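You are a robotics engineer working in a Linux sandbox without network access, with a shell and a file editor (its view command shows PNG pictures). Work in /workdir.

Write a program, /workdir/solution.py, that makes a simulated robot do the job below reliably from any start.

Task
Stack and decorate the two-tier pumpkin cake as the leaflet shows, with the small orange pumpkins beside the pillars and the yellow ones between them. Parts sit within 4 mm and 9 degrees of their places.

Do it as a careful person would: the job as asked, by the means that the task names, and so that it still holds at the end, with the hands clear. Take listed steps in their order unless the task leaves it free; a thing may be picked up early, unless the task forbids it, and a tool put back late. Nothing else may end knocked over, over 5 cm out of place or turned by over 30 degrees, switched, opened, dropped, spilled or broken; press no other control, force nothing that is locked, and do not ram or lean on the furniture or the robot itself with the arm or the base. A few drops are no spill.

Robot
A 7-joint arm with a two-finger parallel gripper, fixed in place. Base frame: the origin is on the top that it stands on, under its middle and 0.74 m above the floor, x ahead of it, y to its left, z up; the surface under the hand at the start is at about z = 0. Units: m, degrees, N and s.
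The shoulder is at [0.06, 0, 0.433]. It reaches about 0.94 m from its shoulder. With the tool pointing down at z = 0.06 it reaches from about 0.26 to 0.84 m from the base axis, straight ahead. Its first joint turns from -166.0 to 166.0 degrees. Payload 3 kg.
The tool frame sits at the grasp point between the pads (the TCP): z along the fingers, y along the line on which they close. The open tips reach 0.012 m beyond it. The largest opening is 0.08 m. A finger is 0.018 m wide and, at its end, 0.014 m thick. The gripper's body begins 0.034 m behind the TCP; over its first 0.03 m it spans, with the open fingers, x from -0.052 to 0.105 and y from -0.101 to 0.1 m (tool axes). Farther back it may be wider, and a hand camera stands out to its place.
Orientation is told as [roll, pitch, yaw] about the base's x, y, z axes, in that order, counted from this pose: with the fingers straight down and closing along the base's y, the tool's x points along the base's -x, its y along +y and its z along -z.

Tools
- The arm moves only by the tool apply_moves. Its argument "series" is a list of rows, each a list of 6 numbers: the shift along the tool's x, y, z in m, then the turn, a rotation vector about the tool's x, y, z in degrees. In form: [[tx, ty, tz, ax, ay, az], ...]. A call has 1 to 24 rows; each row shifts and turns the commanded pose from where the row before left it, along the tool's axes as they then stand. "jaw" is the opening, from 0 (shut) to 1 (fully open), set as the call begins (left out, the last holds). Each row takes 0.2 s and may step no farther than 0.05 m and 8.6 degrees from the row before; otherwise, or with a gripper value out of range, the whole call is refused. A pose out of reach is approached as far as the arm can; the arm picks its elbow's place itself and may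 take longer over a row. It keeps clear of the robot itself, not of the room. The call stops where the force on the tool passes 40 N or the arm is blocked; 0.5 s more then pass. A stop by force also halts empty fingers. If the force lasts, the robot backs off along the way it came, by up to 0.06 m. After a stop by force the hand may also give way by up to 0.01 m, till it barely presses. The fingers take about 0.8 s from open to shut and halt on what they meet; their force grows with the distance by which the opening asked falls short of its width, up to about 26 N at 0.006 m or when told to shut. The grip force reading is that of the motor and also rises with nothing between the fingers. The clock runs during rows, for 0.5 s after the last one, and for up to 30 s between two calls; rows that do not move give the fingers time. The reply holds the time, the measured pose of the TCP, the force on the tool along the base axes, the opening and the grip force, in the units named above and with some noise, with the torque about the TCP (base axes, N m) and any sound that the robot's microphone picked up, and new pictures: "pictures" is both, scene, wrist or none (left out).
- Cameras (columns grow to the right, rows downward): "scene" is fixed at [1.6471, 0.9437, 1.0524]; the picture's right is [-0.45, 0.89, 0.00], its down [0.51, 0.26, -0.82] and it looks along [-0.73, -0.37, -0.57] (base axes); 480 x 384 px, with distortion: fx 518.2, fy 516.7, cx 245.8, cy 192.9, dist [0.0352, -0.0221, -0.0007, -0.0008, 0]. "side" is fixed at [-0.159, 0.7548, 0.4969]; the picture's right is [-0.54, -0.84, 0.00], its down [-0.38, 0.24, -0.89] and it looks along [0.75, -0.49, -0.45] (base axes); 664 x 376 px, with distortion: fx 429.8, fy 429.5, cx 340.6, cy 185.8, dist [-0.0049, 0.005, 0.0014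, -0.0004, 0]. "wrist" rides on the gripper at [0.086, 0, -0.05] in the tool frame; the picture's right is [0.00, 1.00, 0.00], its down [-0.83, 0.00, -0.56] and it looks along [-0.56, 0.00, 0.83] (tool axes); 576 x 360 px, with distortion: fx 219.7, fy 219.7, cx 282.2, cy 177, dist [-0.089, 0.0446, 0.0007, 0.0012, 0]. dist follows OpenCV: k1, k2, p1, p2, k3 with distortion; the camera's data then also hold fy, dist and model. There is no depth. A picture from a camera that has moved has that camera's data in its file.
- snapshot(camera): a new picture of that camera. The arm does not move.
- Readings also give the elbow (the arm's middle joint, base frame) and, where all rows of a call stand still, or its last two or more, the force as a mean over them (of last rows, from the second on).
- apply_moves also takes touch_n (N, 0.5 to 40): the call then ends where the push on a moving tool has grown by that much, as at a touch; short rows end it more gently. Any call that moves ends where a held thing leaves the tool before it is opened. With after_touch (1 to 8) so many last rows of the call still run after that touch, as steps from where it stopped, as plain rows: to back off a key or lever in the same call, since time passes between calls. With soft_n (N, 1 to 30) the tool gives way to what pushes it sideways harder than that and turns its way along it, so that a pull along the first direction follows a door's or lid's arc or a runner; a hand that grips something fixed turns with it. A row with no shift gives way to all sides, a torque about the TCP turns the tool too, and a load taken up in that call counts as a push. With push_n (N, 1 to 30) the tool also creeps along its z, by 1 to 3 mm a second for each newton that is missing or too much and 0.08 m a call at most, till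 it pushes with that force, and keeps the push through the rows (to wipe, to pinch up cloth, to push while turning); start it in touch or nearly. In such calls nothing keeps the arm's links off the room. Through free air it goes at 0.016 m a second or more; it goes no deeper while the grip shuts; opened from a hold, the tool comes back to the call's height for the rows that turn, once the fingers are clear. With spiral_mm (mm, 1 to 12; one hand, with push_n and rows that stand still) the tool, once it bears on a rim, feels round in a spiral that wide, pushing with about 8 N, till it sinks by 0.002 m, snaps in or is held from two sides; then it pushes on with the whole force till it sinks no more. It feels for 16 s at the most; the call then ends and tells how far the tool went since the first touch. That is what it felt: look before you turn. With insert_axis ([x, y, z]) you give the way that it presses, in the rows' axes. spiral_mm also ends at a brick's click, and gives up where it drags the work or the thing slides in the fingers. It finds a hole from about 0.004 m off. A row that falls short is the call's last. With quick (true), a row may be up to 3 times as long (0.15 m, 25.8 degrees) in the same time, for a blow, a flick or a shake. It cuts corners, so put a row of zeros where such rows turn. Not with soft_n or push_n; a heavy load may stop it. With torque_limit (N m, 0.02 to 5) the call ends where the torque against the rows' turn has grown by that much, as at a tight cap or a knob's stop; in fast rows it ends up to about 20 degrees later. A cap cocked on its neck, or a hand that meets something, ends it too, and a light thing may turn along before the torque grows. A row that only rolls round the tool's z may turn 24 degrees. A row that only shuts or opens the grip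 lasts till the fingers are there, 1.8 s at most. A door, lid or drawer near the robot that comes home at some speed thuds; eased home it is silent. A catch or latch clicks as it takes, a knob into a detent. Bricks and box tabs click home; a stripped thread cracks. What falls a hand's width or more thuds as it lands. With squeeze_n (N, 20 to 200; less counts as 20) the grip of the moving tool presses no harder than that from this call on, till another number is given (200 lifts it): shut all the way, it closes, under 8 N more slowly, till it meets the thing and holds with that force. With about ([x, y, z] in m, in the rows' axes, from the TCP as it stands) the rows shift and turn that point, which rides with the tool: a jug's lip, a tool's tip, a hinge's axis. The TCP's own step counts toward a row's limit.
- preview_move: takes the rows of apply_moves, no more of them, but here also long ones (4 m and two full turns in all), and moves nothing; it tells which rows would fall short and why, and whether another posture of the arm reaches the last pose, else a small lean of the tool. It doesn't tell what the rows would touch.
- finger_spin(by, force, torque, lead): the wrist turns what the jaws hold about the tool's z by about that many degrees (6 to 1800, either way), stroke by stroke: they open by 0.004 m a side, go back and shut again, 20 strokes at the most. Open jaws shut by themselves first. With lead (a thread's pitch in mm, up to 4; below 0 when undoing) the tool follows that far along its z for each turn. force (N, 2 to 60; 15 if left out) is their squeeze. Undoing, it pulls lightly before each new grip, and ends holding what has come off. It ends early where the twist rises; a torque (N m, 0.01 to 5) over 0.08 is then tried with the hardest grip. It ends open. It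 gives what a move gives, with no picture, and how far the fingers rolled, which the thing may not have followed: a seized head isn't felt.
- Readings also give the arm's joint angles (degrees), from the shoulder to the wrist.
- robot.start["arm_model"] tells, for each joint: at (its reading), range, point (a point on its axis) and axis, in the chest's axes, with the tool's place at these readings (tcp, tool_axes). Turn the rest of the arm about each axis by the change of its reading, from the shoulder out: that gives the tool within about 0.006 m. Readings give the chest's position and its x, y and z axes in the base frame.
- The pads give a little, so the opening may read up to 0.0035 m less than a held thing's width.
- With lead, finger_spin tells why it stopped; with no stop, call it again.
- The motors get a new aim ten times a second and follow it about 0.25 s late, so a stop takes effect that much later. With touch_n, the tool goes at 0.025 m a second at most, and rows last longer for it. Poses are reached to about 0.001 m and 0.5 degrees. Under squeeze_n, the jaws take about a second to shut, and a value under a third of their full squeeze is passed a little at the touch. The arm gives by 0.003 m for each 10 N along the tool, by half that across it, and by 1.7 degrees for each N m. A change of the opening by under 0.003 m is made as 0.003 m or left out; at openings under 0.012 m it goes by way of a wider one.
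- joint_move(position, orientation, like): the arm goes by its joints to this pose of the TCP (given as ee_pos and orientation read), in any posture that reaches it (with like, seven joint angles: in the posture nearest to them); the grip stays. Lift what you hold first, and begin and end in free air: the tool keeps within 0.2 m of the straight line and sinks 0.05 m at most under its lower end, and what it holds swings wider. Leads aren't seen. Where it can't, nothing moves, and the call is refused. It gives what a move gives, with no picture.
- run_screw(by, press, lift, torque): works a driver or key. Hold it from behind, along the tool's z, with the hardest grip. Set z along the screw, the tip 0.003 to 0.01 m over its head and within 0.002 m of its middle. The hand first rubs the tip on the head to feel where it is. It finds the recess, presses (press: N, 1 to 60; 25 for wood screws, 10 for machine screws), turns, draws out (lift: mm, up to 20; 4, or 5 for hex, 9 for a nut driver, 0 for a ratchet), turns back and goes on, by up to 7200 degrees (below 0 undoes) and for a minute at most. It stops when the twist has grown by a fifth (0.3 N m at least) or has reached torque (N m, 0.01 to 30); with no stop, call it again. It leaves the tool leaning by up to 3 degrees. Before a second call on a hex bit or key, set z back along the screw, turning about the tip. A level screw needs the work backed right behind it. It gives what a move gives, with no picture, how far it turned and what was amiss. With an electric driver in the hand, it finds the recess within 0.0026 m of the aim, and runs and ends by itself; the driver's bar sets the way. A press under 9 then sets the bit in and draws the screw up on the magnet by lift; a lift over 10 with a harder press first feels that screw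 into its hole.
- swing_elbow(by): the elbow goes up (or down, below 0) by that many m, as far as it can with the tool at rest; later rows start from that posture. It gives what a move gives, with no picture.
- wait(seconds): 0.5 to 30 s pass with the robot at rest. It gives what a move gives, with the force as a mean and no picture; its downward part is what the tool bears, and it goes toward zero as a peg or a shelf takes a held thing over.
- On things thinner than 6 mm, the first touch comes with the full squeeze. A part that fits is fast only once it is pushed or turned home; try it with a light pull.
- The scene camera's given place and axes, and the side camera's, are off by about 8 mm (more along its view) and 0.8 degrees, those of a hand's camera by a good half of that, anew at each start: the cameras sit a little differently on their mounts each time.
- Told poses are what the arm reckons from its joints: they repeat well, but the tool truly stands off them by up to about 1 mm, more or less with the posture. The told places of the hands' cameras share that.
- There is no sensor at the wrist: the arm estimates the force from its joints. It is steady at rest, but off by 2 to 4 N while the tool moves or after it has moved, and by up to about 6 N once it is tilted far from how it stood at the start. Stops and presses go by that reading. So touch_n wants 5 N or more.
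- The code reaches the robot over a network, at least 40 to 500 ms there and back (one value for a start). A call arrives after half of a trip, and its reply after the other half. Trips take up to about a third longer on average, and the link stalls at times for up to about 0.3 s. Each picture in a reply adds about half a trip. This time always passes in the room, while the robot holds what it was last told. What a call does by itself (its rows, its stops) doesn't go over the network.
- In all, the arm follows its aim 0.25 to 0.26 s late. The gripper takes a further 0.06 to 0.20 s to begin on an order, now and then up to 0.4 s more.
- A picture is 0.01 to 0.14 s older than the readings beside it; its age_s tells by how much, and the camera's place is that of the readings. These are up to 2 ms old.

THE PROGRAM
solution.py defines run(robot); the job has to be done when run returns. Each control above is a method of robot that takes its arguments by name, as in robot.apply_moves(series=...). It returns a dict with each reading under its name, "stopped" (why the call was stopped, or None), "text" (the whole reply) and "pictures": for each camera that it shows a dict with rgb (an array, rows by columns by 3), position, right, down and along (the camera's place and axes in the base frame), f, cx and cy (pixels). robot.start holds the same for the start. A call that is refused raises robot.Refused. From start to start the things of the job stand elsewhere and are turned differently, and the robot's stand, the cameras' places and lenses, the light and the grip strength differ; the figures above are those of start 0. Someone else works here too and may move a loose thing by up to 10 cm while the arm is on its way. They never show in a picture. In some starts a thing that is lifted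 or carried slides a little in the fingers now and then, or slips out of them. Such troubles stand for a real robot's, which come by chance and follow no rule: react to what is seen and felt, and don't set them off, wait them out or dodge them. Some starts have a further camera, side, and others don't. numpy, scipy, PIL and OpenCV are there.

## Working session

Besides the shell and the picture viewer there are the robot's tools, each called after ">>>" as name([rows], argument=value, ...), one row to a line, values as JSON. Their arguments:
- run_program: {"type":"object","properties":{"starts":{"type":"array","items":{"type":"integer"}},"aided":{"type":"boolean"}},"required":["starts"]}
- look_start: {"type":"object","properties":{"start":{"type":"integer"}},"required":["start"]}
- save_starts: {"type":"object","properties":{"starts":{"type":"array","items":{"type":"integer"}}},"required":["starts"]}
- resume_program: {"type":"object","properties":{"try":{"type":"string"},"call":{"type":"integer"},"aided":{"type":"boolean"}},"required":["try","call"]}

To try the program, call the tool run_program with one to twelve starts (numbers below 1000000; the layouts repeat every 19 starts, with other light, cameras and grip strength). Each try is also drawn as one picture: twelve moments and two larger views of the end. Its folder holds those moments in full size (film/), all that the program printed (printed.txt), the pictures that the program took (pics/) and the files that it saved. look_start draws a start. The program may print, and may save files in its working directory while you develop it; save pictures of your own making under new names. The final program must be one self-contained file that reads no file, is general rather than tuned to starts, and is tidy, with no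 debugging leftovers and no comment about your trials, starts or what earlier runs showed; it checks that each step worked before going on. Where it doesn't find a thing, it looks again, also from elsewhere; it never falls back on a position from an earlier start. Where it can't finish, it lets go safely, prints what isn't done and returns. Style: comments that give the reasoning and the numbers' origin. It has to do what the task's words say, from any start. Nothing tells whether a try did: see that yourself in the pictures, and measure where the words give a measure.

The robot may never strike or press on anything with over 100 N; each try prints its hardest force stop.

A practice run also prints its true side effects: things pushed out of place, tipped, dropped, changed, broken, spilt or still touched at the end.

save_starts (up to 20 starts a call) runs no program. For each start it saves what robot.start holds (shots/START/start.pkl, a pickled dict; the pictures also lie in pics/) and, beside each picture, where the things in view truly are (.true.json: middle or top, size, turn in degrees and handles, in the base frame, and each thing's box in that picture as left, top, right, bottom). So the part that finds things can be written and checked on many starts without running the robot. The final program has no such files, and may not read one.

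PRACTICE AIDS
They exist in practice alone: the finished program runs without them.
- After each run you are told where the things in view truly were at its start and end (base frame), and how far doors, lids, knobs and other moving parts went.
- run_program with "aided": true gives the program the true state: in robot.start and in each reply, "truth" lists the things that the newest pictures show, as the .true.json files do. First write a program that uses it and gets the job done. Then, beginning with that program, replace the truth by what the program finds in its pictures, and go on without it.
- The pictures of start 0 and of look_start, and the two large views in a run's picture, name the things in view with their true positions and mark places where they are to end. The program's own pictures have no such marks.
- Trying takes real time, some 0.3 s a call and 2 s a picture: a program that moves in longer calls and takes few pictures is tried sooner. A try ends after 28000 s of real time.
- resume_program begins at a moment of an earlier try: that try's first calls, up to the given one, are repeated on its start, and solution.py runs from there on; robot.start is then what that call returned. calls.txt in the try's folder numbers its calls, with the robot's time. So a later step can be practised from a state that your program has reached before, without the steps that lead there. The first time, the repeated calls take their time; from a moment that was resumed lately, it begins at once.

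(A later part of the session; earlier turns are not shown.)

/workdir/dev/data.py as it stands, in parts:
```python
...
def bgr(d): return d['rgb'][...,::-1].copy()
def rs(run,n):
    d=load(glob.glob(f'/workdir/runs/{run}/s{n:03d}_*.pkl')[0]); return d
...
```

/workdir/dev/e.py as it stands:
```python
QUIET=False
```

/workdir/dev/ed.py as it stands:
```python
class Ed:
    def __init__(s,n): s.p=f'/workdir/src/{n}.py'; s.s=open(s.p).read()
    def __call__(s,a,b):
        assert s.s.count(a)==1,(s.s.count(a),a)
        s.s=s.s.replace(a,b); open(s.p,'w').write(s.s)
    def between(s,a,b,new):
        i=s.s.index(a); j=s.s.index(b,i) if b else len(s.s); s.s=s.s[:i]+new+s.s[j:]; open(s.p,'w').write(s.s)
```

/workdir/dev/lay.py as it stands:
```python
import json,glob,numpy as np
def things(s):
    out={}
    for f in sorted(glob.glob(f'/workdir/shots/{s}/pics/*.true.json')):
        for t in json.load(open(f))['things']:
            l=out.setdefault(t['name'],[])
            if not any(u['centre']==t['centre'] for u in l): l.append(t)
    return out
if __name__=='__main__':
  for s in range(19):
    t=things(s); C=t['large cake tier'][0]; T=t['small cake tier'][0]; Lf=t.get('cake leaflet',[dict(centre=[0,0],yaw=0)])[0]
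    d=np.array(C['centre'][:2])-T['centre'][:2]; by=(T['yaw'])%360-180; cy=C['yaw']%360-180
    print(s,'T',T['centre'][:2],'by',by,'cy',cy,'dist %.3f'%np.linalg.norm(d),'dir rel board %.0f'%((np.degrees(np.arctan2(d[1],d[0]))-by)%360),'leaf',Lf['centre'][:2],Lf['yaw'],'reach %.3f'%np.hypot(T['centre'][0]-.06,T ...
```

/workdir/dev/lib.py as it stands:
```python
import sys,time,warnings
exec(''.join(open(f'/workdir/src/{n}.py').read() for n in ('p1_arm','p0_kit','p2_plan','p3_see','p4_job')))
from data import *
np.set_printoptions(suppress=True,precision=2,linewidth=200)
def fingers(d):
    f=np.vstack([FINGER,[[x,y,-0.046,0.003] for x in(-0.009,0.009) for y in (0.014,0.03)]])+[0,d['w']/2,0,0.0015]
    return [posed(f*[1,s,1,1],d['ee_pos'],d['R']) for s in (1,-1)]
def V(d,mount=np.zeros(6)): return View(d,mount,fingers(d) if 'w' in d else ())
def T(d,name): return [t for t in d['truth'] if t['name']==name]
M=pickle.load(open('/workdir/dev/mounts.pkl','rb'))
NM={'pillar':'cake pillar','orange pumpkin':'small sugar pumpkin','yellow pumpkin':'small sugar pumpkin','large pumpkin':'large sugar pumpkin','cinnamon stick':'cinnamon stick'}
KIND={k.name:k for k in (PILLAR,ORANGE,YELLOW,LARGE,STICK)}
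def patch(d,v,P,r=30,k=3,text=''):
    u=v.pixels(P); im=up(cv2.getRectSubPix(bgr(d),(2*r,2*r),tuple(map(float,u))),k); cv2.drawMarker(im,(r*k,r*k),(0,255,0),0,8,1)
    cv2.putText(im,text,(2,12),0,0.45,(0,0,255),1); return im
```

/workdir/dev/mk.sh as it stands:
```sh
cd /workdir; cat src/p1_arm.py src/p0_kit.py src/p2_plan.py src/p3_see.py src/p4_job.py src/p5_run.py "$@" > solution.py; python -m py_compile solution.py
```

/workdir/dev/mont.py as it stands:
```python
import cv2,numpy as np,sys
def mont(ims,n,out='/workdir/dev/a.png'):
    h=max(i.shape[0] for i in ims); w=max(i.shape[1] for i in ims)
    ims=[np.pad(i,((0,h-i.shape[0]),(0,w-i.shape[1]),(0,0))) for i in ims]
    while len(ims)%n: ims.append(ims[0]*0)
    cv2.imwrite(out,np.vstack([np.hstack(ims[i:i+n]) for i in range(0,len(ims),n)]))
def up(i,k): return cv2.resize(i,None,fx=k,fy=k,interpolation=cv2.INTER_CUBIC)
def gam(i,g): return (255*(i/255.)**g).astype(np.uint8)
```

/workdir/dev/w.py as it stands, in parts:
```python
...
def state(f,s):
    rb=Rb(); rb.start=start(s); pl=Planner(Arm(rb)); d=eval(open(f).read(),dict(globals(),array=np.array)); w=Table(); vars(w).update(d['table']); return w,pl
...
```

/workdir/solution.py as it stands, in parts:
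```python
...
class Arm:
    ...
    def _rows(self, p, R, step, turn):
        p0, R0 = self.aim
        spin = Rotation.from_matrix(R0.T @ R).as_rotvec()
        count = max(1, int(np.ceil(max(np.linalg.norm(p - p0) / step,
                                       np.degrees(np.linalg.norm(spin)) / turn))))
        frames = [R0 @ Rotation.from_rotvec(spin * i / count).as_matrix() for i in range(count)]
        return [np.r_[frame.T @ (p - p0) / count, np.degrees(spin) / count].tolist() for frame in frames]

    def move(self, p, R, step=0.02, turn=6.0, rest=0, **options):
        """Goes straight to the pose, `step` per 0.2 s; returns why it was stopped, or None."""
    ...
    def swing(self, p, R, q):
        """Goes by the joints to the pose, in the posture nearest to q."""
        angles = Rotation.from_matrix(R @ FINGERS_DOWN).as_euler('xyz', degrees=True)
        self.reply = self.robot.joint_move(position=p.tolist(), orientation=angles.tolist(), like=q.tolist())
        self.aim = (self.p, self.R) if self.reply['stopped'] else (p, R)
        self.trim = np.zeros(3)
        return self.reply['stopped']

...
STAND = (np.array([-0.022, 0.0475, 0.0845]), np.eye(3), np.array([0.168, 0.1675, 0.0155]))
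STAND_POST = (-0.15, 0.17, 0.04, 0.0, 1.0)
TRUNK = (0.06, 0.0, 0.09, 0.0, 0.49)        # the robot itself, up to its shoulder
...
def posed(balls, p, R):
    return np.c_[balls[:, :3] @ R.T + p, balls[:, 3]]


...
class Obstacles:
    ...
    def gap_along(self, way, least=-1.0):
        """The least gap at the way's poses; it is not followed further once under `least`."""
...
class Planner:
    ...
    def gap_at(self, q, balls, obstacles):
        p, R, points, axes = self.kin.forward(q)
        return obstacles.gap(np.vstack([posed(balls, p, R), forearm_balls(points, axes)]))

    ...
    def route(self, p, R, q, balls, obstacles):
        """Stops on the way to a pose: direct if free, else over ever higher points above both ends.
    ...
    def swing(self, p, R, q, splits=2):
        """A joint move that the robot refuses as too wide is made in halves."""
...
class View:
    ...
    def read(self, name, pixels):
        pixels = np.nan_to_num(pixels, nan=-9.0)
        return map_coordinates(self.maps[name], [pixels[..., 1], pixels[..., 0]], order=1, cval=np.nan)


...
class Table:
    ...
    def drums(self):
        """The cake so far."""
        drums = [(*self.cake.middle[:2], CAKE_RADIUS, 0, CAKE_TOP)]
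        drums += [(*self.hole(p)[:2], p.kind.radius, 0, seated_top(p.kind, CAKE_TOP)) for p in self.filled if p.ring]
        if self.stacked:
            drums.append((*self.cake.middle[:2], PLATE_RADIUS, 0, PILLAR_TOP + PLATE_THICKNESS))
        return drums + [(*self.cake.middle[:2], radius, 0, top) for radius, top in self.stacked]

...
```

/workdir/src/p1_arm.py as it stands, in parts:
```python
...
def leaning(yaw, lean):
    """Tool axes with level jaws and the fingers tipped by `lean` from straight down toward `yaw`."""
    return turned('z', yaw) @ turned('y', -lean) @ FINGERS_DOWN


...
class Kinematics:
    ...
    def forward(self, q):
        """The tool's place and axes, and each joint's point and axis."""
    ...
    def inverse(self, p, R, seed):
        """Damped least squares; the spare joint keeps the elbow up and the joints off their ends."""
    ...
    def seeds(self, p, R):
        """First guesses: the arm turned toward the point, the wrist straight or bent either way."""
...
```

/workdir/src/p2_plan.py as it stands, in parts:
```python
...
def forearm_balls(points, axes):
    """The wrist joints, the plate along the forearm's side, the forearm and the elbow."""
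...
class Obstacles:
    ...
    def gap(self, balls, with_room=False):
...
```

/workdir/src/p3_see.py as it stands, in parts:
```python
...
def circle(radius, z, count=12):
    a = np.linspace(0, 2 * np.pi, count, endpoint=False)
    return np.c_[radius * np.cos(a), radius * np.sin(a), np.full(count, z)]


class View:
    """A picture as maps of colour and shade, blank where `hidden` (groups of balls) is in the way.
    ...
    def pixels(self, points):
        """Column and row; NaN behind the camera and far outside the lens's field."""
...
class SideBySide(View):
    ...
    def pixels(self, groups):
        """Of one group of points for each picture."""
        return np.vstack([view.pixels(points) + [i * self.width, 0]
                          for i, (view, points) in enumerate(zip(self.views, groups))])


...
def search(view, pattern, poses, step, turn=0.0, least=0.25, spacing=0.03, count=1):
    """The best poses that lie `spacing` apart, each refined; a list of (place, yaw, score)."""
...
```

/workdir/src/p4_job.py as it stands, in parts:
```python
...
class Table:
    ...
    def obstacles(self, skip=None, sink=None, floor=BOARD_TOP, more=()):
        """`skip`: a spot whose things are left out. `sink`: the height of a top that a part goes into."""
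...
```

```bash
cd /workdir/runs; for s in 201 204 206; do echo == $s; n=$(grep -m1 "STOP" 188_start$s/log.txt | awk '{print substr($2,2)}'); grep -m3 -A1 "STOP\|SOUND" 188_start$s/log.txt | cut -c1-170; awk -v n=$n '$1>=n-4 && $1<=n+1' 188_start$s/all.txt | cut -c1-190; done; grep -h "forearm" 188_start206/calls.txt | cut -c1-300
```

```text
== 201
  402 c231    STOP joint_move the held thing left the tool; the commanded pose is now the measured o [0.8, -1.5, 1.6]
  404 c231 TROUBLE in come_over the yellow pumpkin is not in the fingers pic 31
227 apply 4  396.6 [0.1007, 0.3236, 0.0464] [0.1, 15.0, 149.9] [1.1, -1.2, 0.8] 0.0399 0.0 
228 apply 3 jaw 0.0000 398.5 [0.1007, 0.3237, 0.0459] [0.1, 15.0, 149.9] [1.8, -0.5, 0.5] 0.0239 38.1 
229 apply 4  400.1 [0.1008, 0.3238, 0.0678] [0.1, 15.0, 149.9] [1.8, -1.7, 1.1] 0.0239 38.2 
230 apply 3  401.6 [0.1006, 0.3232, 0.1173] [0.1, 15.0, 149.8] [0.5, -1.6, 0.2] 0.0239 37.6 
231 joint 0  403.8 [0.253, 0.316, 0.1357] [0.4, 15.0, 97.1] [0.8, -1.5, 1.6] 0.0 29.3 the held thing left the tool; the comman
232 joint 0  406.1 [0.2352, 0.3467, 0.2844] [-0.1, 17.8, 120.1] [0.0, 0.3, -1.7] 0.0 29.3 
== 204
  161 c104    STOP joint_move the held thing left the tool; the commanded pose is now the measured o [24.9, -3.9, 1.7]
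  162 c104 TROUBLE in come_over the orange pumpkin is not in the fingers pic 16
100 apply 4  156.7 [0.2309, 0.381, 0.046] [0.0, 14.8, 89.9] [-0.4, -0.2, -0.6] 0.0396 0.0 
101 apply 3 jaw 0.0000 158.3 [0.2309, 0.3809, 0.046] [0.0, 14.8, 89.9] [-0.5, -0.2, -0.6] 0.024 35.5 
102 apply 4  159.7 [0.2308, 0.3805, 0.0676] [0.0, 14.8, 89.9] [0.0, -0.2, -2.3] 0.024 35.7 
103 apply 3  160.8 [0.2306, 0.3812, 0.1172] [0.1, 14.8, 89.9] [0.4, -1.1, -1.4] 0.024 35.7 
104 joint 0  162.3 [0.4263, 0.3592, 0.1427] [-1.5, 15.3, 65.3] [24.9, -3.9, 1.7] 0.0 28.0 the held thing left the tool; the comman
105 joint 0  164.1 [0.4263, 0.3951, 0.2847] [0.1, 17.8, 90.3] [0.3, -0.4, -1.5] 0.0 28.4 
== 206
  605 c364    STOP joint_move the arm was blocked (forearm on something outside); the commanded pose [2.5, -1.7, -2.1]
  608 c364 TROUBLE in come_over the arm was stopped (the arm was blocked (forearm on something outside); the commanded pose is now the measured one) pic 47
360 apply 4  599.4 [0.1646, 0.2013, 0.0434] [0.0, 40.0, 0.0] [2.9, -2.6, 0.2] 0.0201 0.0 
361 apply 3 jaw 0.0000 602.0 [0.1648, 0.2014, 0.0436] [0.0, 40.0, 0.0] [3.0, -2.8, 0.2] 0.0057 19.5 
362 apply 3  603.4 [0.1653, 0.2015, 0.0607] [0.0, 40.0, 0.1] [3.8, -3.2, -0.7] 0.0057 19.3 
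363 apply 3  604.8 [0.197, 0.2009, 0.0991] [-0.1, 40.0, 0.0] [4.1, -2.5, -2.4] 0.0057 19.5 
364 joint 0  607.5 [0.1967, 0.2022, 0.2897] [-0.4, 39.6, -0.4] [2.5, -1.7, -2.1] 0.0057 19.6 the arm was blocked (forearm on somethin
365 joint 0  610.1 [0.4722, 0.2805, 0.4145] [0.0, 17.9, 74.9] [-0.3, 0.7, -0.4] 0.0057 19.9 
```

```bash
cd /workdir/runs; python3 - <<'EOF'
import re,glob
for f in sorted(glob.glob('1[78]*/log.txt')):
    if f[:3] in('181','182','186','184','185'): continue
    kind=None; out=[]
    for l in open(f):
        m=re.search(r' pick (\w+)',l)
        if m: kind=m.group(1)
        m=re.search(r'come_over.* slid \[([^\]]*)\] \[([^\]]*)\]',l)
        if m:
            v=[float(x) for x in m.group(1).split()]; a=[float(x) for x in m.group(2).split()]
            if max(map(abs,v))>2.6 or max(map(abs,a))>0: out.append(f'{kind[:3]} {v} {max(map(abs,a))}')
        if 'left the tool' in l: out.append('LEFT '+str(kind)[:3])
    if out: print(f[:-8],'; '.join(out))
EOF
```

```text
171_start14 pil [1.5, 0.0, -1.3] 1.9; pil [1.0, -0.1, -1.0] 0.3; pil [1.0, -0.1, 1.2] 0.2; ora [-0.3, 0.7, -0.1] 0.6; ora [-0.9, -0.6, -1.5] 1.1; ora [-0.6, -0.3, 0.1] 1.2; yel [-0.6, 0.8, -2.2] 2.1; yel [0.4, 0.3, -0.8] 2.2; yel [-0.5, -0.5, -1.1] 1.1; lar [0.3, -0.4, -1.1] 0.7; cin [-4.5, -0.4, -4.1] 8.8
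171_start15 pil [2.3, -0.8, -1.5] 2.5; pil [-0.3, -1.5, 0.2] 1.6; pil [1.3, -0.8, -0.3] 1.5; pil [0.2, -1.1, 0.0] 1.3
171_start25 pil [0.2, -1.0, -0.1] 0.6; pil [1.1, -0.5, -0.5] 0.3; pil [0.9, -1.1, -0.2] 1.5; ora [-0.4, -0.1, -1.2] 1.0; ora [0.8, -1.1, 0.0] 0.7; ora [0.7, 1.0, -0.4] 0.2; yel [0.5, -0.7, -0.9] 1.0; yel [0.8, -0.1, -0.8] 0.8; yel [0.3, 0.7, 2.2] 1.2; LEFT yel
177_start0 pil [-6.2, 1.7, 18.7] 10.5; pil [-2.2, 1.5, 5.8] 0.0; pil [-4.5, -1.8, 6.4] 0.0; pil [-7.7, -1.7, 9.8] 0.0
177_start1 pil [-6.7, -0.5, 7.6] 0.0; pil [-10.4, 0.5, 9.5] 0.0
183_start1 LEFT yel
183_start15 LEFT yel; LEFT yel
183_start25 yel [-0.3, 0.4, 3.2] 0.0
183_start27 LEFT ora
187_start3 LEFT ora; LEFT the
188_start201 LEFT yel
188_start202 yel [-3.5, -1.0, 0.0] 0.0
188_start203 pil [0.3, 2.0, 19.9] 0.0
188_start204 LEFT ora
188_start205 LEFT yel
```

View /workdir/runs/188_start206/film/11_642s.png

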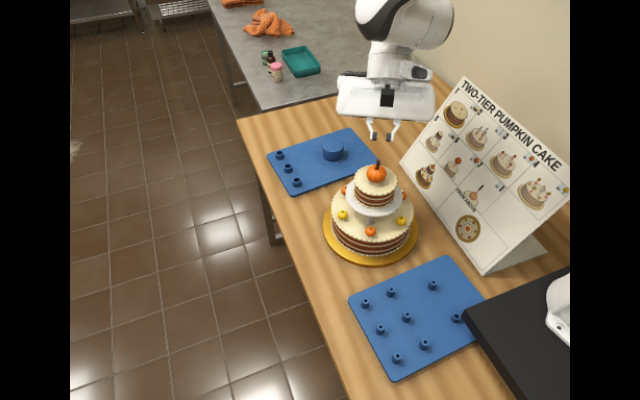

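```bash
cd /workdir/dev; grep -n "^36[345]\b" ../runs/188_start206/calls.txt | cut -c1-260; grep "pick cinn" ../runs/188_start206/log.txt; ls ../runs/188_start206 | grep "state36"; cat > t24.py <<'EOF'
from w import *
w,pl=state('../runs/188_start206/state363_set_in.txt',16)
ob=w.obstacles(); print(w.leaflet)
for z in (0.1,0.2,0.29,0.35):
    p=np.array([0.197,0.202,z]); R=leaning(0,-40)
    q=pl.kin.inverse(p,R,pl.kin.seeds(p,R)[0]); _,_,pts,ax=pl.kin.forward(q); b=forearm_balls(pts,ax)
    print(np.round(q),'elbow',pts[3],'wrist',pts[4],'gap',ob.gap(b),ob.gap(b,True))
EOF
python3 t24.py; ls ../runs/188_start206/film
```

```text
363:363 604.8 s apply_moves
364:364 607.5 s joint_move
365:365 610.1 s joint_move
  605 c363 pick cinnamon stick 0.0057 [ 42.  22.   2. 157.  42.  40.   2.]
state363_set_in.txt
state364_survey.txt
Pose(middle=array([0.44, 0.07, 0.  ]), yaw=np.float64(-91.76962336792162))
[ 45.  21.  -0. 157.  43.  41.   2.] elbow [0.2  0.14 0.7 ] wrist [0.26 0.2  0.32] gap 0.13078587534391795 0.12358575741968608
[ 41.  -2.   0. 163.  31.  55.  15.] elbow [0.11 0.05 0.75] wrist [0.26 0.18 0.41] gap 0.11031816859415952 0.03168360279451682
[ 39. -20.   0. 163.  25.  72.  23.] elbow [ 0.04 -0.02  0.76] wrist [0.27 0.17 0.5 ] gap 0.11046844691750118 -0.03805676747569181
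[ 37. -28.   0. 160.  23.  83.  27.] elbow [-0.   -0.05  0.75] wrist [0.27 0.16 0.56] gap 0.10785100195655015 -0.0689637950122533
00_0s.png
01_27s.png
02_63s.png
03_85s.png
04_110s.png
05_159s.png
06_199s.png
07_275s.png
08_342s.png
09_423s.png
10_580s.png
11_642s.png
```

```bash
cd /workdir/dev; python3 - <<'EOF'
from ed import Ed
e=Ed('p1_arm')
e.between('''    def _rows(self''','''        for first in range(0, len(rows), 24):''','''    def move(self, p, R, step=0.02, turn=6.0, rest=0, through=(), **options):
        """Goes straight to the pose, `step` or `turn` per 0.2 s; returns why it was stopped, or None."""
        poses = [self.aim, *through, (p + self.trim, R)]
        rows = [row for a, b in zip(poses, poses[1:]) for row in rows_between(*a, *b, step, turn)] + [[0.0] * 6] * rest
''')
e('''class Arm:
''','''def rows_between(p0, R0, p, R, step, turn):
    spin = Rotation.from_matrix(R0.T @ R).as_rotvec()
    count = max(1, int(np.ceil(max(np.linalg.norm(p - p0) / step, np.degrees(np.linalg.norm(spin)) / turn))))
    frames = [R0 @ Rotation.from_rotvec(spin * i / count).as_matrix() for i in range(count)]
    return [np.r_[frame.T @ (p - p0) / count, np.degrees(spin) / count].tolist() for frame in frames]


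class Arm:
''')
e=Ed('p2_plan')
e.between('''class Obstacles:''','''    def gap_along(''','''def box_gap(balls, middle, axes, half):
    out = np.abs((balls[:, :3] - middle) @ axes) - half
    return (np.linalg.norm(out.clip(0), axis=1) + out.max(axis=1).clip(None, 0) - balls[:, 3]).min()


class Obstacles:
    """Upright drums (x, y, radius, bottom, top) and boxes (middle, axes, half sizes) over a floor.

    The boxes of the `room` are kept apart, as the arm may start right beside them.
    """

    def __init__(self, drums=(), boxes=(), floor=0.0, room=()):
        self.drums = np.array([STAND_POST, TRUNK, *drums], float)
        self.boxes, self.floor, self.room = [STAND, *boxes], floor, room

    def gap(self, balls):
        x, y, z, r = balls.T[:, :, None]
        cx, cy, radius, bottom, top = self.drums.T
        side, above = np.hypot(x - cx, y - cy) - radius, np.maximum(z - top, bottom - z)
        to_drums = np.hypot(side.clip(0), above.clip(0)) + np.maximum(side, above).clip(None, 0) - r
        return min(to_drums.min(), (z - r).min() - self.floor, *(box_gap(balls, *box) for box in self.boxes))

    def room_gap(self, balls):
        return min((box_gap(balls, *box) for box in self.room), default=1.0)

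''')
e('''        """The room behind the robot is unseen, so the elbow stays over the base or ahead of it."""
''','''        """The room behind the robot is unseen, so the elbow stays over the base or ahead of it."""
''')
e('''        return obstacles.gap(forearm_balls(*self.kin.forward(q)[2:]), with_room=True)''','''        balls = forearm_balls(*self.kin.forward(q)[2:])
        return min(obstacles.gap(balls), obstacles.room_gap(balls))''')
e('''                        + max(0.0, 20 - min(abs(q[5]) for q in postures)) / 100)''','''                        + max(0.0, 20 - min(abs(q[5]) for q in postures)) / 100
                        + max(0.0, self.UPRIGHT - min(q[1] for q in postures)))''')
e('''known to a few mm
''','''known to a few mm
    UPRIGHT = -10       # the shoulder leans farther back than this only where nothing else will do
''')
e.between('''    def gap_at(self''','''    def route(''','''    def gaps_at(self, q, balls, obstacles):
        """To the things and to the room."""
        p, R, points, axes = self.kin.forward(q)
        balls = np.vstack([posed(balls, p, R), forearm_balls(points, axes)])
        return np.array([obstacles.gap(balls), obstacles.room_gap(balls)])

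    def leg_is_free(self, qa, qb, balls, obstacles):
        """Joints move evenly; 20 mm of room is asked for, or nearly as much as the ends have."""
        need = np.minimum(0.02, np.minimum(*(self.gaps_at(q, balls, obstacles) for q in (qa, qb))) - 0.002)
        steps = np.linspace(qa, qb, int(np.abs(qb - qa).max() / 3) + 6)
        return all((self.gaps_at(q, balls, obstacles) >= need).all() for q in steps[1:-1])

''')
e('''                if (lifted is not None and self.gap_at(lifted, balls, obstacles) > 0.015
''','''                if (lifted is not None and lifted[1] > self.UPRIGHT and self.gaps_at(lifted, balls, obstacles).min() > 0.015
''')
e.between('''    def travel(self''',None,'''    def glide(self, p, R, q):
        """The path of a joint move at 0.1 m/s: a part that slips at a joint move's speed flies off the table."""
        steps = np.linspace(self.arm.q, q, int(np.abs(q - self.arm.q).max() / 6) + 2)[1:-1]
        return self.arm.move(p, R, through=[self.kin.forward(step)[:2] for step in steps]) or self.swing(p, R, q)

    def travel(self, way, obstacles, balls, laden):
        """Goes to the way's first pose; returns why it was stopped, or None."""
        for stop in self.route(*way.poses[0], way.q, balls, obstacles):
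            stopped = self.glide(*stop) if laden else self.swing(*stop)
            if stopped:
                return stopped
        return None
''')
e=Ed('p5_run')
e('self.planner.travel(way, self.table.obstacles(), balls))','self.planner.travel(way, self.table.obstacles(), balls, bool(self.held)))')
EOF
grep -n "_rows\|gap_at(\|with_room" ../src/*.py debug.py drop.py; cd ..; sh dev/mk.sh dev/debug.py dev/e.py; python3 -c "import ast;ast.parse(open('solution.py').read())"
```

```text
(no output)
```

>>> run_program(starts=[201,204,206,209], aided=true)

```text
start 201: the program ran to its end; ended at 715 s after 399 calls; force stops 0; side effects: none; picture: runs/189_start201/film.png
truly, at the start (base frame, m): cake pillar middle [0.687, 0.38, 0.07], turned -169.0 degrees; cake pillar middle [0.751, 0.393, 0.07], turned -169.0 degrees; cake pillar middle [0.814, 0.406, 0.07], turned -169.0 degrees; small sugar pumpkin middle [0.223, 0.401, 0.036], turned -174.0 degrees; small sugar pumpkin middle [0.158, 0.394, 0.036], turned -174.0 degrees; small sugar pumpkin middle [0.165, 0.329, 0.036], turned -174.0 degrees; small sugar pumpkin middle [0.23, 0.336, 0.036], turned -174.0 degrees; small sugar pumpkin middle [0.093, 0.387, 0.036], turned -174.0 degrees; small sugar pumpkin middle [0.1, 0.322, 0.036], turned -174.0 degrees; small cake tier middle [0.781, 0.246, 0.073], turned -169.0 degrees; large sugar pumpkin middle [0.215, 0.239, 0.041], turned -174.0 degrees; cinnamon stick middle [0.13, 0.23, 0.032], turned -174.0 degrees; large cake tier middle [0.465, 0.255, 0.039], turned 180.0 degrees; decoration board middle [0.17, 0.285, 0.017], turned -174.0 degrees
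truly, at the end (base frame, m): cake pillar middle [0.504, 0.277, 0.07], turned -92.0 degrees; cake pillar middle [0.427, 0.278, 0.07], turned -106.0 degrees; cake pillar middle [0.465, 0.21, 0.07], turned -122.0 degrees; small sugar pumpkin middle [0.535, 0.295, 0.08], turned 106.0 degrees; small sugar pumpkin middle [0.465, 0.337, 0.08], turned -169.0 degrees; small sugar pumpkin middle [0.465, 0.174, 0.08], turned -6.0 degrees; small sugar pumpkin middle [0.395, 0.214, 0.08], turned 127.0 degrees; small sugar pumpkin middle [0.395, 0.296, 0.08], turned -142.0 degrees; small sugar pumpkin middle [0.535, 0.215, 0.08], turned 35.0 degrees; small cake tier middle [0.464, 0.255, 0.148], turned -60.0 degrees; large sugar pumpkin middle [0.464, 0.255, 0.188], turned 106.0 degrees; cinnamon stick middle [0.464, 0.256, 0.221], turned -174.0 degrees; large cake tier middle [0.465, 0.255, 0.039], turned 180.0 degrees; cake leaflet middle [0.449, -0.026, 0.133], turned 178.0 degrees; decoration board middle [0.17, 0.285, 0.017], turned -174.0 degrees; tier board middle [0.774, 0.281, 0.026], turned -168.0 degrees

start 204: the program ran to its end; ended at 629 s after 410 calls; force stops 0; side effects: none; picture: runs/189_start204/film.png
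truly, at the start (base frame, m): cake pillar middle [0.699, 0.346, 0.07], turned -156.0 degrees; cake pillar middle [0.758, 0.373, 0.07], turned -156.0 degrees; cake pillar middle [0.817, 0.4, 0.07], turned -156.0 degrees; small sugar pumpkin middle [0.231, 0.382, 0.036], turned -179.0 degrees; small sugar pumpkin middle [0.166, 0.38, 0.036], turned -179.0 degrees; small sugar pumpkin middle [0.167, 0.315, 0.036], turned -179.0 degrees; small sugar pumpkin middle [0.232, 0.317, 0.036], turned -179.0 degrees; small sugar pumpkin middle [0.101, 0.379, 0.036], turned -179.0 degrees; small sugar pumpkin middle [0.102, 0.314, 0.036], turned -179.0 degrees; small cake tier middle [0.82, 0.237, 0.073], turned -156.0 degrees; large sugar pumpkin middle [0.208, 0.221, 0.041], turned -179.0 degrees; cinnamon stick middle [0.123, 0.22, 0.032], turned -179.0 degrees; decoration board middle [0.168, 0.27, 0.017], turned -179.0 degrees
truly, at the end (base frame, m): cake pillar middle [0.504, 0.278, 0.07], turned -60.0 degrees; cake pillar middle [0.426, 0.278, 0.07], turned -90.0 degrees; cake pillar middle [0.465, 0.21, 0.07], turned -112.0 degrees; small sugar pumpkin middle [0.535, 0.296, 0.08], turned 141.0 degrees; small sugar pumpkin middle [0.465, 0.337, 0.08], turned -174.0 degrees; small sugar pumpkin middle [0.465, 0.174, 0.08], turned -14.0 degrees; small sugar pumpkin middle [0.395, 0.215, 0.08], turned 150.0 degrees; small sugar pumpkin middle [0.395, 0.295, 0.08], turned -149.0 degrees; small sugar pumpkin middle [0.535, 0.214, 0.08], turned 47.0 degrees; small cake tier middle [0.464, 0.256, 0.148], turned -60.0 degrees; large sugar pumpkin middle [0.464, 0.256, 0.188], turned 106.0 degrees; cinnamon stick middle [0.465, 0.255, 0.221], turned -168.0 degrees; large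 cake tier middle [0.465, 0.255, 0.039], turned 180.0 degrees; cake leaflet middle [0.456, -0.033, 0.133], turned 177.0 degrees; decoration board middle [0.168, 0.27, 0.017], turned -179.0 degrees; tier board middle [0.806, 0.269, 0.026], turned -156.0 degrees

start 206: the program ran to its end; ended at 855 s after 506 calls; force stops 0; side effects: none; picture: runs/189_start206/film.png
truly, at the start (base frame, m): cake pillar middle [0.676, 0.384, 0.07], turned -175.0 degrees; cake pillar middle [0.741, 0.389, 0.07], turned -175.0 degrees; cake pillar middle [0.806, 0.394, 0.07], turned -175.0 degrees; small sugar pumpkin middle [0.264, 0.368, 0.036], turned -177.0 degrees; small sugar pumpkin middle [0.199, 0.364, 0.036], turned -177.0 degrees; small sugar pumpkin middle [0.203, 0.299, 0.036], turned -177.0 degrees; small sugar pumpkin middle [0.268, 0.303, 0.036], turned -177.0 degrees; small sugar pumpkin middle [0.135, 0.361, 0.036], turned -177.0 degrees; small sugar pumpkin middle [0.138, 0.296, 0.036], turned -177.0 degrees; small cake tier middle [0.753, 0.24, 0.073], turned -175.0 degrees; large sugar pumpkin middle [0.247, 0.207, 0.041], turned -177.0 degrees; cinnamon stick middle [0.162, 0.202, 0.032], turned -177.0 degrees; cake leaflet middle [0.437, -0.025, 0.133], turned 178.0 degrees; large cake tier middle [0.465, 0.255, 0.039], turned -180.0 degrees
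truly, at the end (base frame, m): cake pillar middle [0.465, 0.209, 0.07], turned 153.0 degrees; cake pillar middle [0.504, 0.278, 0.07], turned -125.0 degrees; cake pillar middle [0.426, 0.278, 0.07], turned -130.0 degrees; small sugar pumpkin middle [0.465, 0.174, 0.08], turned 33.0 degrees; small sugar pumpkin middle [0.535, 0.215, 0.08], turned 93.0 degrees; small sugar pumpkin middle [0.395, 0.295, 0.08], turned -102.0 degrees; small sugar pumpkin middle [0.465, 0.336, 0.08], turned -148.0 degrees; small sugar pumpkin middle [0.536, 0.296, 0.08], turned 173.0 degrees; small sugar pumpkin middle [0.394, 0.214, 0.08], turned 168.0 degrees; small cake tier middle [0.465, 0.255, 0.148], turned -60.0 degrees; large sugar pumpkin middle [0.465, 0.256, 0.188], turned 118.0 degrees; cinnamon stick middle [0.465, 0.256, 0.221], turned 147.0 degrees; large cake tier middle [0.465, 0.255, 0.039], turned -180.0 degrees; cake leaflet middle [0.437, -0.025, 0.133], turned 178.0 degrees; tier board middle [0.75, 0.274, 0.026], turned -175.0 degrees; decoration board middle [0.205, 0.255, 0.017], turned -177.0 degrees
TROUBLE set_in the pillar stuck in its hole
TROUBLE confirm the pillar does not stand in its hole

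start 209: the program ran to its end; ended at 692 s after 405 calls; force stops 0; side effects: none; picture: runs/189_start209/film.png
truly, at the start (base frame, m): cake pillar middle [0.684, 0.355, 0.07], turned -177.0 degrees; cake pillar middle [0.749, 0.358, 0.07], turned -177.0 degrees; cake pillar middle [0.814, 0.362, 0.07], turned -177.0 degrees; small sugar pumpkin middle [0.262, 0.37, 0.036], turned -178.0 degrees; small sugar pumpkin middle [0.198, 0.368, 0.036], turned -178.0 degrees; small sugar pumpkin middle [0.2, 0.303, 0.036], turned -178.0 degrees; small sugar pumpkin middle [0.265, 0.305, 0.036], turned -178.0 degrees; small sugar pumpkin middle [0.133, 0.365, 0.036], turned -178.0 degrees; small sugar pumpkin middle [0.135, 0.3, 0.036], turned -178.0 degrees; small cake tier middle [0.757, 0.209, 0.073], turned -177.0 degrees; large sugar pumpkin middle [0.244, 0.21, 0.041], turned -178.0 degrees; cinnamon stick middle [0.159, 0.206, 0.032], turned -178.0 degrees; cake leaflet middle [0.465, -0.025, 0.133], turned 180.0 degrees; large cake tier middle [0.465, 0.255, 0.039], turned -180.0 degrees; decoration board middle [0.202, 0.258, 0.017], turned -178.0 degrees; tier board middle [0.755, 0.243, 0.026], turned -177.0 degrees
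truly, at the end (base frame, m): cake pillar middle [0.504, 0.277, 0.07], turned -66.0 degrees; cake pillar middle [0.426, 0.278, 0.07], turned -110.0 degrees; cake pillar middle [0.465, 0.21, 0.07], turned -103.0 degrees; small sugar pumpkin middle [0.535, 0.296, 0.08], turned 143.0 degrees; small sugar pumpkin middle [0.465, 0.336, 0.08], turned -172.0 degrees; small sugar pumpkin middle [0.465, 0.174, 0.08], turned -11.0 degrees; small sugar pumpkin middle [0.395, 0.214, 0.08], turned 123.0 degrees; small sugar pumpkin middle [0.396, 0.296, 0.08], turned -147.0 degrees; small sugar pumpkin middle [0.535, 0.214, 0.08], turned 134.0 degrees; small cake tier middle [0.464, 0.256, 0.148], turned -60.0 degrees; large sugar pumpkin middle [0.464, 0.255, 0.188], turned 118.0 degrees; cinnamon stick middle [0.464, 0.255, 0.221], turned 143.0 degrees; large cake tier middle [0.465, 0.255, 0.039], turned 180.0 degrees; cake leaflet middle [0.465, -0.025, 0.133], turned 180.0 degrees; tier board middle [0.755, 0.243, 0.026], turned -177.0 degrees; decoration board middle [0.202, 0.258, 0.017], turned -178.0 degrees
```

```bash
cd /workdir/runs; for s in 201 204 209; do echo == $s; grep "STOP\|SOUND\|CHANGE\|MISS\|END" 189_start$s/log.txt | cut -c1-150; done; echo == 206; awk '$1<330' 189_start206/log.txt | sed 's/array(//g; s/np.float64//g; s/  */ /g' | cut -c1-150 | sed -n '5,50p'
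```

```text
== 201
  714 c399 END cpu 26
== 204
  629 c410 END cpu 29
== 209
  692 c405 END cpu 27
== 206
 47 c22 pick pillar 0.0156 [ 31. 44. 1. 96. 6. 25. -19.]
 60 c28 come_over ([ 1.2, -0.3, -19.9]), 7) slid [-8.6 1. 21.2] [ 6.8 -0.5 -1.4]
 73 c38 STOP apply_moves stopped in row 4: the force on the tool changed by as much as was aske [0.9, -0.5, -0.9]
 76 c39 TROUBLE in set_in the pillar stuck in its hole pic 9
 79 c40 back_off 
 84 c43 overview [465.4 255.7 0. ] [438.5 75. 0. ] [96, 115]
 90 c46 locate_cake [464.7 254.2 0. ] 269.9
 105 c52 look_at_boards [] 10 True pics 14
 114 c55 come_over ([ 4.2, -0.5, -23.9]), 7) slid [-10.6 1. 25.3] [ 6.8 -0.5 -1.4]
 128 c67 STOP apply_moves stopped in row 6: the force on the tool changed by as much as was aske [-0.8, -0.4, -0.3]
 136 c71 set_in [-48.6 26.8] [0.075, 0.096] 90
 138 c73 TROUBLE in confirm the pillar does not stand in its hole pic 16
 138 c73 back_off 
 138 c73 check_holder False
 156 c81 find_fallen pillar ([416.5, 235.2, 85.3]), 'err', [-0.5, 0.8, -0.3]), 'tilt', 90, 90, 'share', (0.82))
 173 c90 pick_up 0.0141 -78 [-99.1 -0.1 30.2]
 192 c96 come_over ([-0.7, -0.2, -0.5]), 180) slid [0. 0. 0.] [0. 0. 0.]
 215 c112 set_in [ 0.4 -0.2] [0.012, 0.127] 180
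 230 c122 pick pillar 0.0156 [ 26. 58. 2. 67. 15. 48. -72.]
 238 c125 come_over ([-0.6, -1.1, 0.5]), 0) slid [-0.3 1.2 -0.9] [0. 0. 0.]
 260 c141 set_in [0.3 1.3] [0.012, 0.127] 0
 274 c149 pick pillar 0.0156 [ 27. 65. 1. 61. 14. 31. -28.]
 286 c153 come_over ([-0.7, -0.5, 0.5]), 0) slid [ 0.8 0.3 -0.1] [0. 0. 0.]
 308 c169 set_in [0.2 1.2] [0.012, 0.127] 0
 324 c177 pick orange pumpkin 0.0239 [ 60. 24. 2. 141. -16. 29. -13.]
```

```bash
cd /workdir; grep come_over runs/188_start203/log.txt | head -3 | cut -c1-130; ls runs/189_start206/*sightheld* runs/188_start203/*sightheld* | head -24 | tr '\n' ' '; cat dev/data.py; sed -n '/^def belly/,/^def find_hole\|^def pumpkin_kind/p' src/p3_see.py
```

```text
   59 c26 come_over (array([-0. , -1.4,  0.1]), 0) slid [-0.6  1.4  0.6] [0. 0. 0.]
  100 c52 come_over (array([-0. , -0.5,  0.2]), 0) slid [-0.9  0.8  0.5] [0. 0. 0.]
  143 c78 come_over (array([ 3.1, -1.2, -1.7]), 0) slid [ 0.3  2.  19.9] [0. 0. 0.]
runs/188_start203/s009_sightheldpart.pkl runs/188_start203/s012_sightheldpart.pkl runs/188_start203/s015_sightheldpart.pkl runs/188_start203/s018_sightheldpart.pkl runs/188_start203/s021_sightheldpart.pkl runs/188_start203/s024_sightheldpart.pkl runs/188_start203/s027_sightheldpart.pkl runs/188_start203/s030_sightheldpart.pkl runs/188_start203/s033_sightheldpart.pkl runs/188_start203/s039_sightheldtier.pkl runs/188_start203/s040_sightheldtier.pkl runs/188_start203/s041_sightheldtier.pkl runs/188_start203/s042_sightheldtier.pkl runs/188_start203/s043_sightheldtier.pkl runs/188_start203/s046_sightheldpart.pkl runs/188_start203/s049_sightheldpart.pkl runs/189_start206/s008_sightheldpart.pkl runs/189_start206/s009_sightheldpart.pkl runs/189_start206/s014_sightheldpart.pkl runs/189_start206/s021_sightheldpart.pkl runs/189_start206/s024_sightheldpart.pkl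 runs/189_start206/s027_sightheldpart.pkl runs/189_start206/s030_sightheldpart.pkl runs/189_start206/s033_sightheldpart.pkl import pickle,glob,cv2,numpy as np
from mont import *
def files(s,tag='*'): return sorted(glob.glob(f'/workdir/runs/06[56]_start{s}/s???_{tag}.pkl'))
def load(f):
    d=pickle.load(open(f,'rb')); d['rgb']=cv2.imdecode(d['png'],1); return d
def shots(s,tag='*'): return [load(f) for f in files(s,tag)]
def start(s): return pickle.load(open(f'/workdir/shots/{s}/start.pkl','rb'))
def bgr(d): return d['rgb'][...,::-1].copy()
def rs(run,n):
    d=load(glob.glob(f'/workdir/runs/{run}/s{n:03d}_*.pkl')[0]); return d
def show(items,n=3,k=1):
    ims=[]
    for run,i in items:
        d=rs(run,i); im=up(bgr(d),k) if k!=1 else bgr(d); cv2.putText(im,f"{run} {i} {d['tag']}",(2,14),0,0.5,(0,0,255),1); ims.append(im)
    mont(ims,n)
def belly(kind):
    """The height of a pumpkin's middle in its holder, and half its height without the stem."""
    top = kind.top - (0.004 if kind is not LARGE else 0.0)
    return (kind.holder + top) / 2, (top - kind.holder) / 2


def part_cloud(kind):
    """What gives a part's outline, as it stands in its holder, and the map that shows it."""
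    if kind is PILLAR:
        return 'gloom', circle(PILLAR_MOUTH, kind.top, 72)
    if kind is STICK:
        return 'cinnamon', np.vstack([circle(kind.radius, z, 48) for z in (kind.holder, kind.top)])
    middle, half = belly(kind)
    return 'sugar', np.vstack([circle(kind.radius * np.cos(a), middle + half * np.sin(a), 48)
                               for a in np.linspace(-1.5, 1.5, 25)])


def part_pattern(kind):
    if kind is PILLAR:
        shaft = np.linspace(0.05, 0.11, 4)
        return [Term('shade', circle(0.002, kind.top, 4), circle(0.0065, kind.top, 8)),
                Term('neutral', along(shaft), along(shaft, (-0.012, 0.012))),
                Term('blue', circle(0.016, kind.holder - 0.008, 8), None, 0.6)]
    if kind is STICK:
        return [Term('warm', along((0.038, 0.044, 0.05), (-0.001, 0.001)), across(0.044, 0.011)),
                Term('blue', along((0.035, 0.045), (-0.008, 0.008)))]
    middle = belly(kind)[0]
    return [Term('vivid', across(middle, 0.65 * kind.radius), across(middle, 1.3 * kind.radius))]


def pumpkin_pattern(kind, z, quarters=1):
    """On any ground; `z` is the height of its middle. Judged by quarters, it must stand out all round."""
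    inner, outer = (np.split(across(z, share * kind.radius, 12), quarters) for share in (0.7, 1.3))
    return [Term('vivid', across(z, 0.65 * kind.radius))] + [Term('sugar', *pair, 40.0) for pair in zip(inner, outer)]


def pumpkin_kind(view, shape, middle):
```

```bash
cd /workdir/dev; sed -n '/^PartFit/,/^def find_parts/p;/^def clearest/,/^def /p' ../src/p3_see.py | awk '!s[$0]++ || $0==""' | head -75; python3 - <<'EOF'
from lib import *
ims=[]
for run,i in (('189_start206',8),('189_start206',24),('188_start203',15),('188_start203',12)):
    d=rs(run,i); v=View(d,d['mount']); im=up(bgr(d)[60:330,150:420],2)
    k,tip,ax=d['held']; P=d['ee_pos']+d['R']@(tip+ax*0.115)
    t=min(T(d,'cake pillar'),key=lambda t:np.linalg.norm(np.array(t['centre'])-P)); print(d['R'].T@(t['centre']-(d['ee_pos']+d['R']@(tip+ax*0.0575)))*1e3)
    for s in (0,0.01,0.02):
        u=(v.pixels(P-s*d['R']@ax)-[150,60])*2+0.5; cv2.circle(im,tuple(u.astype(int)),2,(0,0,255),-1)
    ims.append(im)
mont(ims,2)
EOF
```

```text
def clearest(views, kind, guesses, count):
    """Those of the guesses (lower end, axis) whose outlines lie on the most edges."""
    def clarity(view, tip, axis):
        edges = part_edges(view, kind, tip, part_frame(axis, view.axes[:, 0]))
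        if not edges:
            return 0.0
        return np.tanh(np.nan_to_num(steepness(view, None, view.pixels(edges[0]), edges[1], 1.0)[1]).max(axis=1) / 2).mean()

    return sorted(guesses, key=lambda guess: -sum(clarity(view, *guess) for view in views))[:count]


PartFit = namedtuple('PartFit', 'tip axis share')




def fit_part(views, kind, guess, side, pivot, spreads):
    """A part in any pose and before any ground, by its outlines; `share` is 0 if they aren't there.

    The guess (lower end, axis) may be off by two pixels, and by `spreads`: across, toward `side`,
    along its axis, and turned (rad) about the first two at `pivot` over its lower end.
    """
    tip, frame = guess[0], part_frame(guess[1], side)
    centre, edges = tip + pivot * frame[2], [part_edges(view, kind, tip, frame) for view in views]
    if not all(edges):
        return PartFit(*guess[:2], 0.0)
    both, normals = SideBySide(views), np.vstack([normals for _, normals in edges])

    def moved(points, x):
        return centre + x[:3] @ frame + Rotation.from_rotvec(x[3:] @ frame[:2]).apply(points - centre)

    x, share = fit_edges(both, None, lambda x: (both.pixels([moved(points, x) for points, _ in edges]), normals),
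                         spreads, 3.0)
    end, ahead = moved(np.array([tip, tip + frame[2]]), np.zeros(5) if x is None else x)
    return PartFit(end, ahead - end, share)


def rod_pattern(kind, z):
    """Lying along x. Nothing here is as rich in blue as a pillar, or as poor in it as the stick."""
    half = (kind.top - kind.foot) / 2
    spine = np.array([[x * (half - 0.005), 0, z] for x in np.linspace(-1, 1, 8)])
    pairs = [(piece, piece + [0, s * (kind.radius + 0.004), 0]) for piece in np.split(spine, 4) for s in (-1, 1)]
    pairs += [(spine[:1], spine[:1] - [0.013, 0, 0]), (spine[-1:], spine[-1:] + [0.013, 0, 0])]
    if kind is PILLAR:
        return [Term('pale', spine)] + [Term('B', on, off, 25.0) for on, off in pairs]
    return [Term('red', spine)] + [Term('B', off, on, 25.0) for on, off in pairs]


def find_lying(view, kind, near, reach, ground):
    """Where such a part seems to lie on that height: a list of (middle, yaw)."""
    z = ground + kind.radius
    if kind in RODS:
        pattern, step, turn = rod_pattern(kind, z), 0.001 + kind.radius / 2, 0.3 / (kind.top - kind.foot) * 2
    else:
        pattern, step, turn = pumpkin_pattern(kind, z, quarters=4), 0.004, 0.0
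    poses = grid(near, reach, step, np.arange(0, 180, turn or 180))
    found = search(view, pattern, poses, step, turn, least=0.9, spacing=0.02, count=12)
    return [(at_height(p, z), yaw) for p, yaw, _ in found if pumpkin_kind(view, kind, at_height(p, z)) is kind]


def fit_lying(kind, views, middles, yaws):
    """The pose of a fallen part from what `find_lying` gave in views from several sides; None if it isn't one."""
    rays = [np.eye(3) - np.outer(*[unit(p - view.origin)] * 2) for view, p in zip(views, middles)]
    middle = np.linalg.solve(sum(rays), sum(ray @ view.origin for ray, view in zip(rays, views)))
        pivot, tilts = (kind.top - kind.foot) / 2, range(74, 107, 4)
        pivot, yaws, tilts = belly(kind)[0] - kind.foot, range(0, 360, 10), (20, 45, ON_PICK, ON_FLANK, ON_STEM, 175)
    axes = [turned('yz', [tilt, yaw]) @ UP for tilt in tilts for yaw in yaws]
    best, least = None, 0.6
    for guess in clearest(views, kind, [(middle - pivot * axis, axis) for axis in axes], 5):
        for _ in range(2):      # the outlines of the first fit are nearer to the true ones
            guess = fit_part(views, kind, guess, np.cross(UP, guess[1]), pivot, [0.003] * 3 + [0.15] * 2)
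        if guess.share > least:
            best, least = guess, guess.share
    return best

[-0.    0.52 -0.21]
[-0.86  0.09 -0.39]
[ 3.49  0.76 18.21]
[-0.98  0.28  0.68]
```

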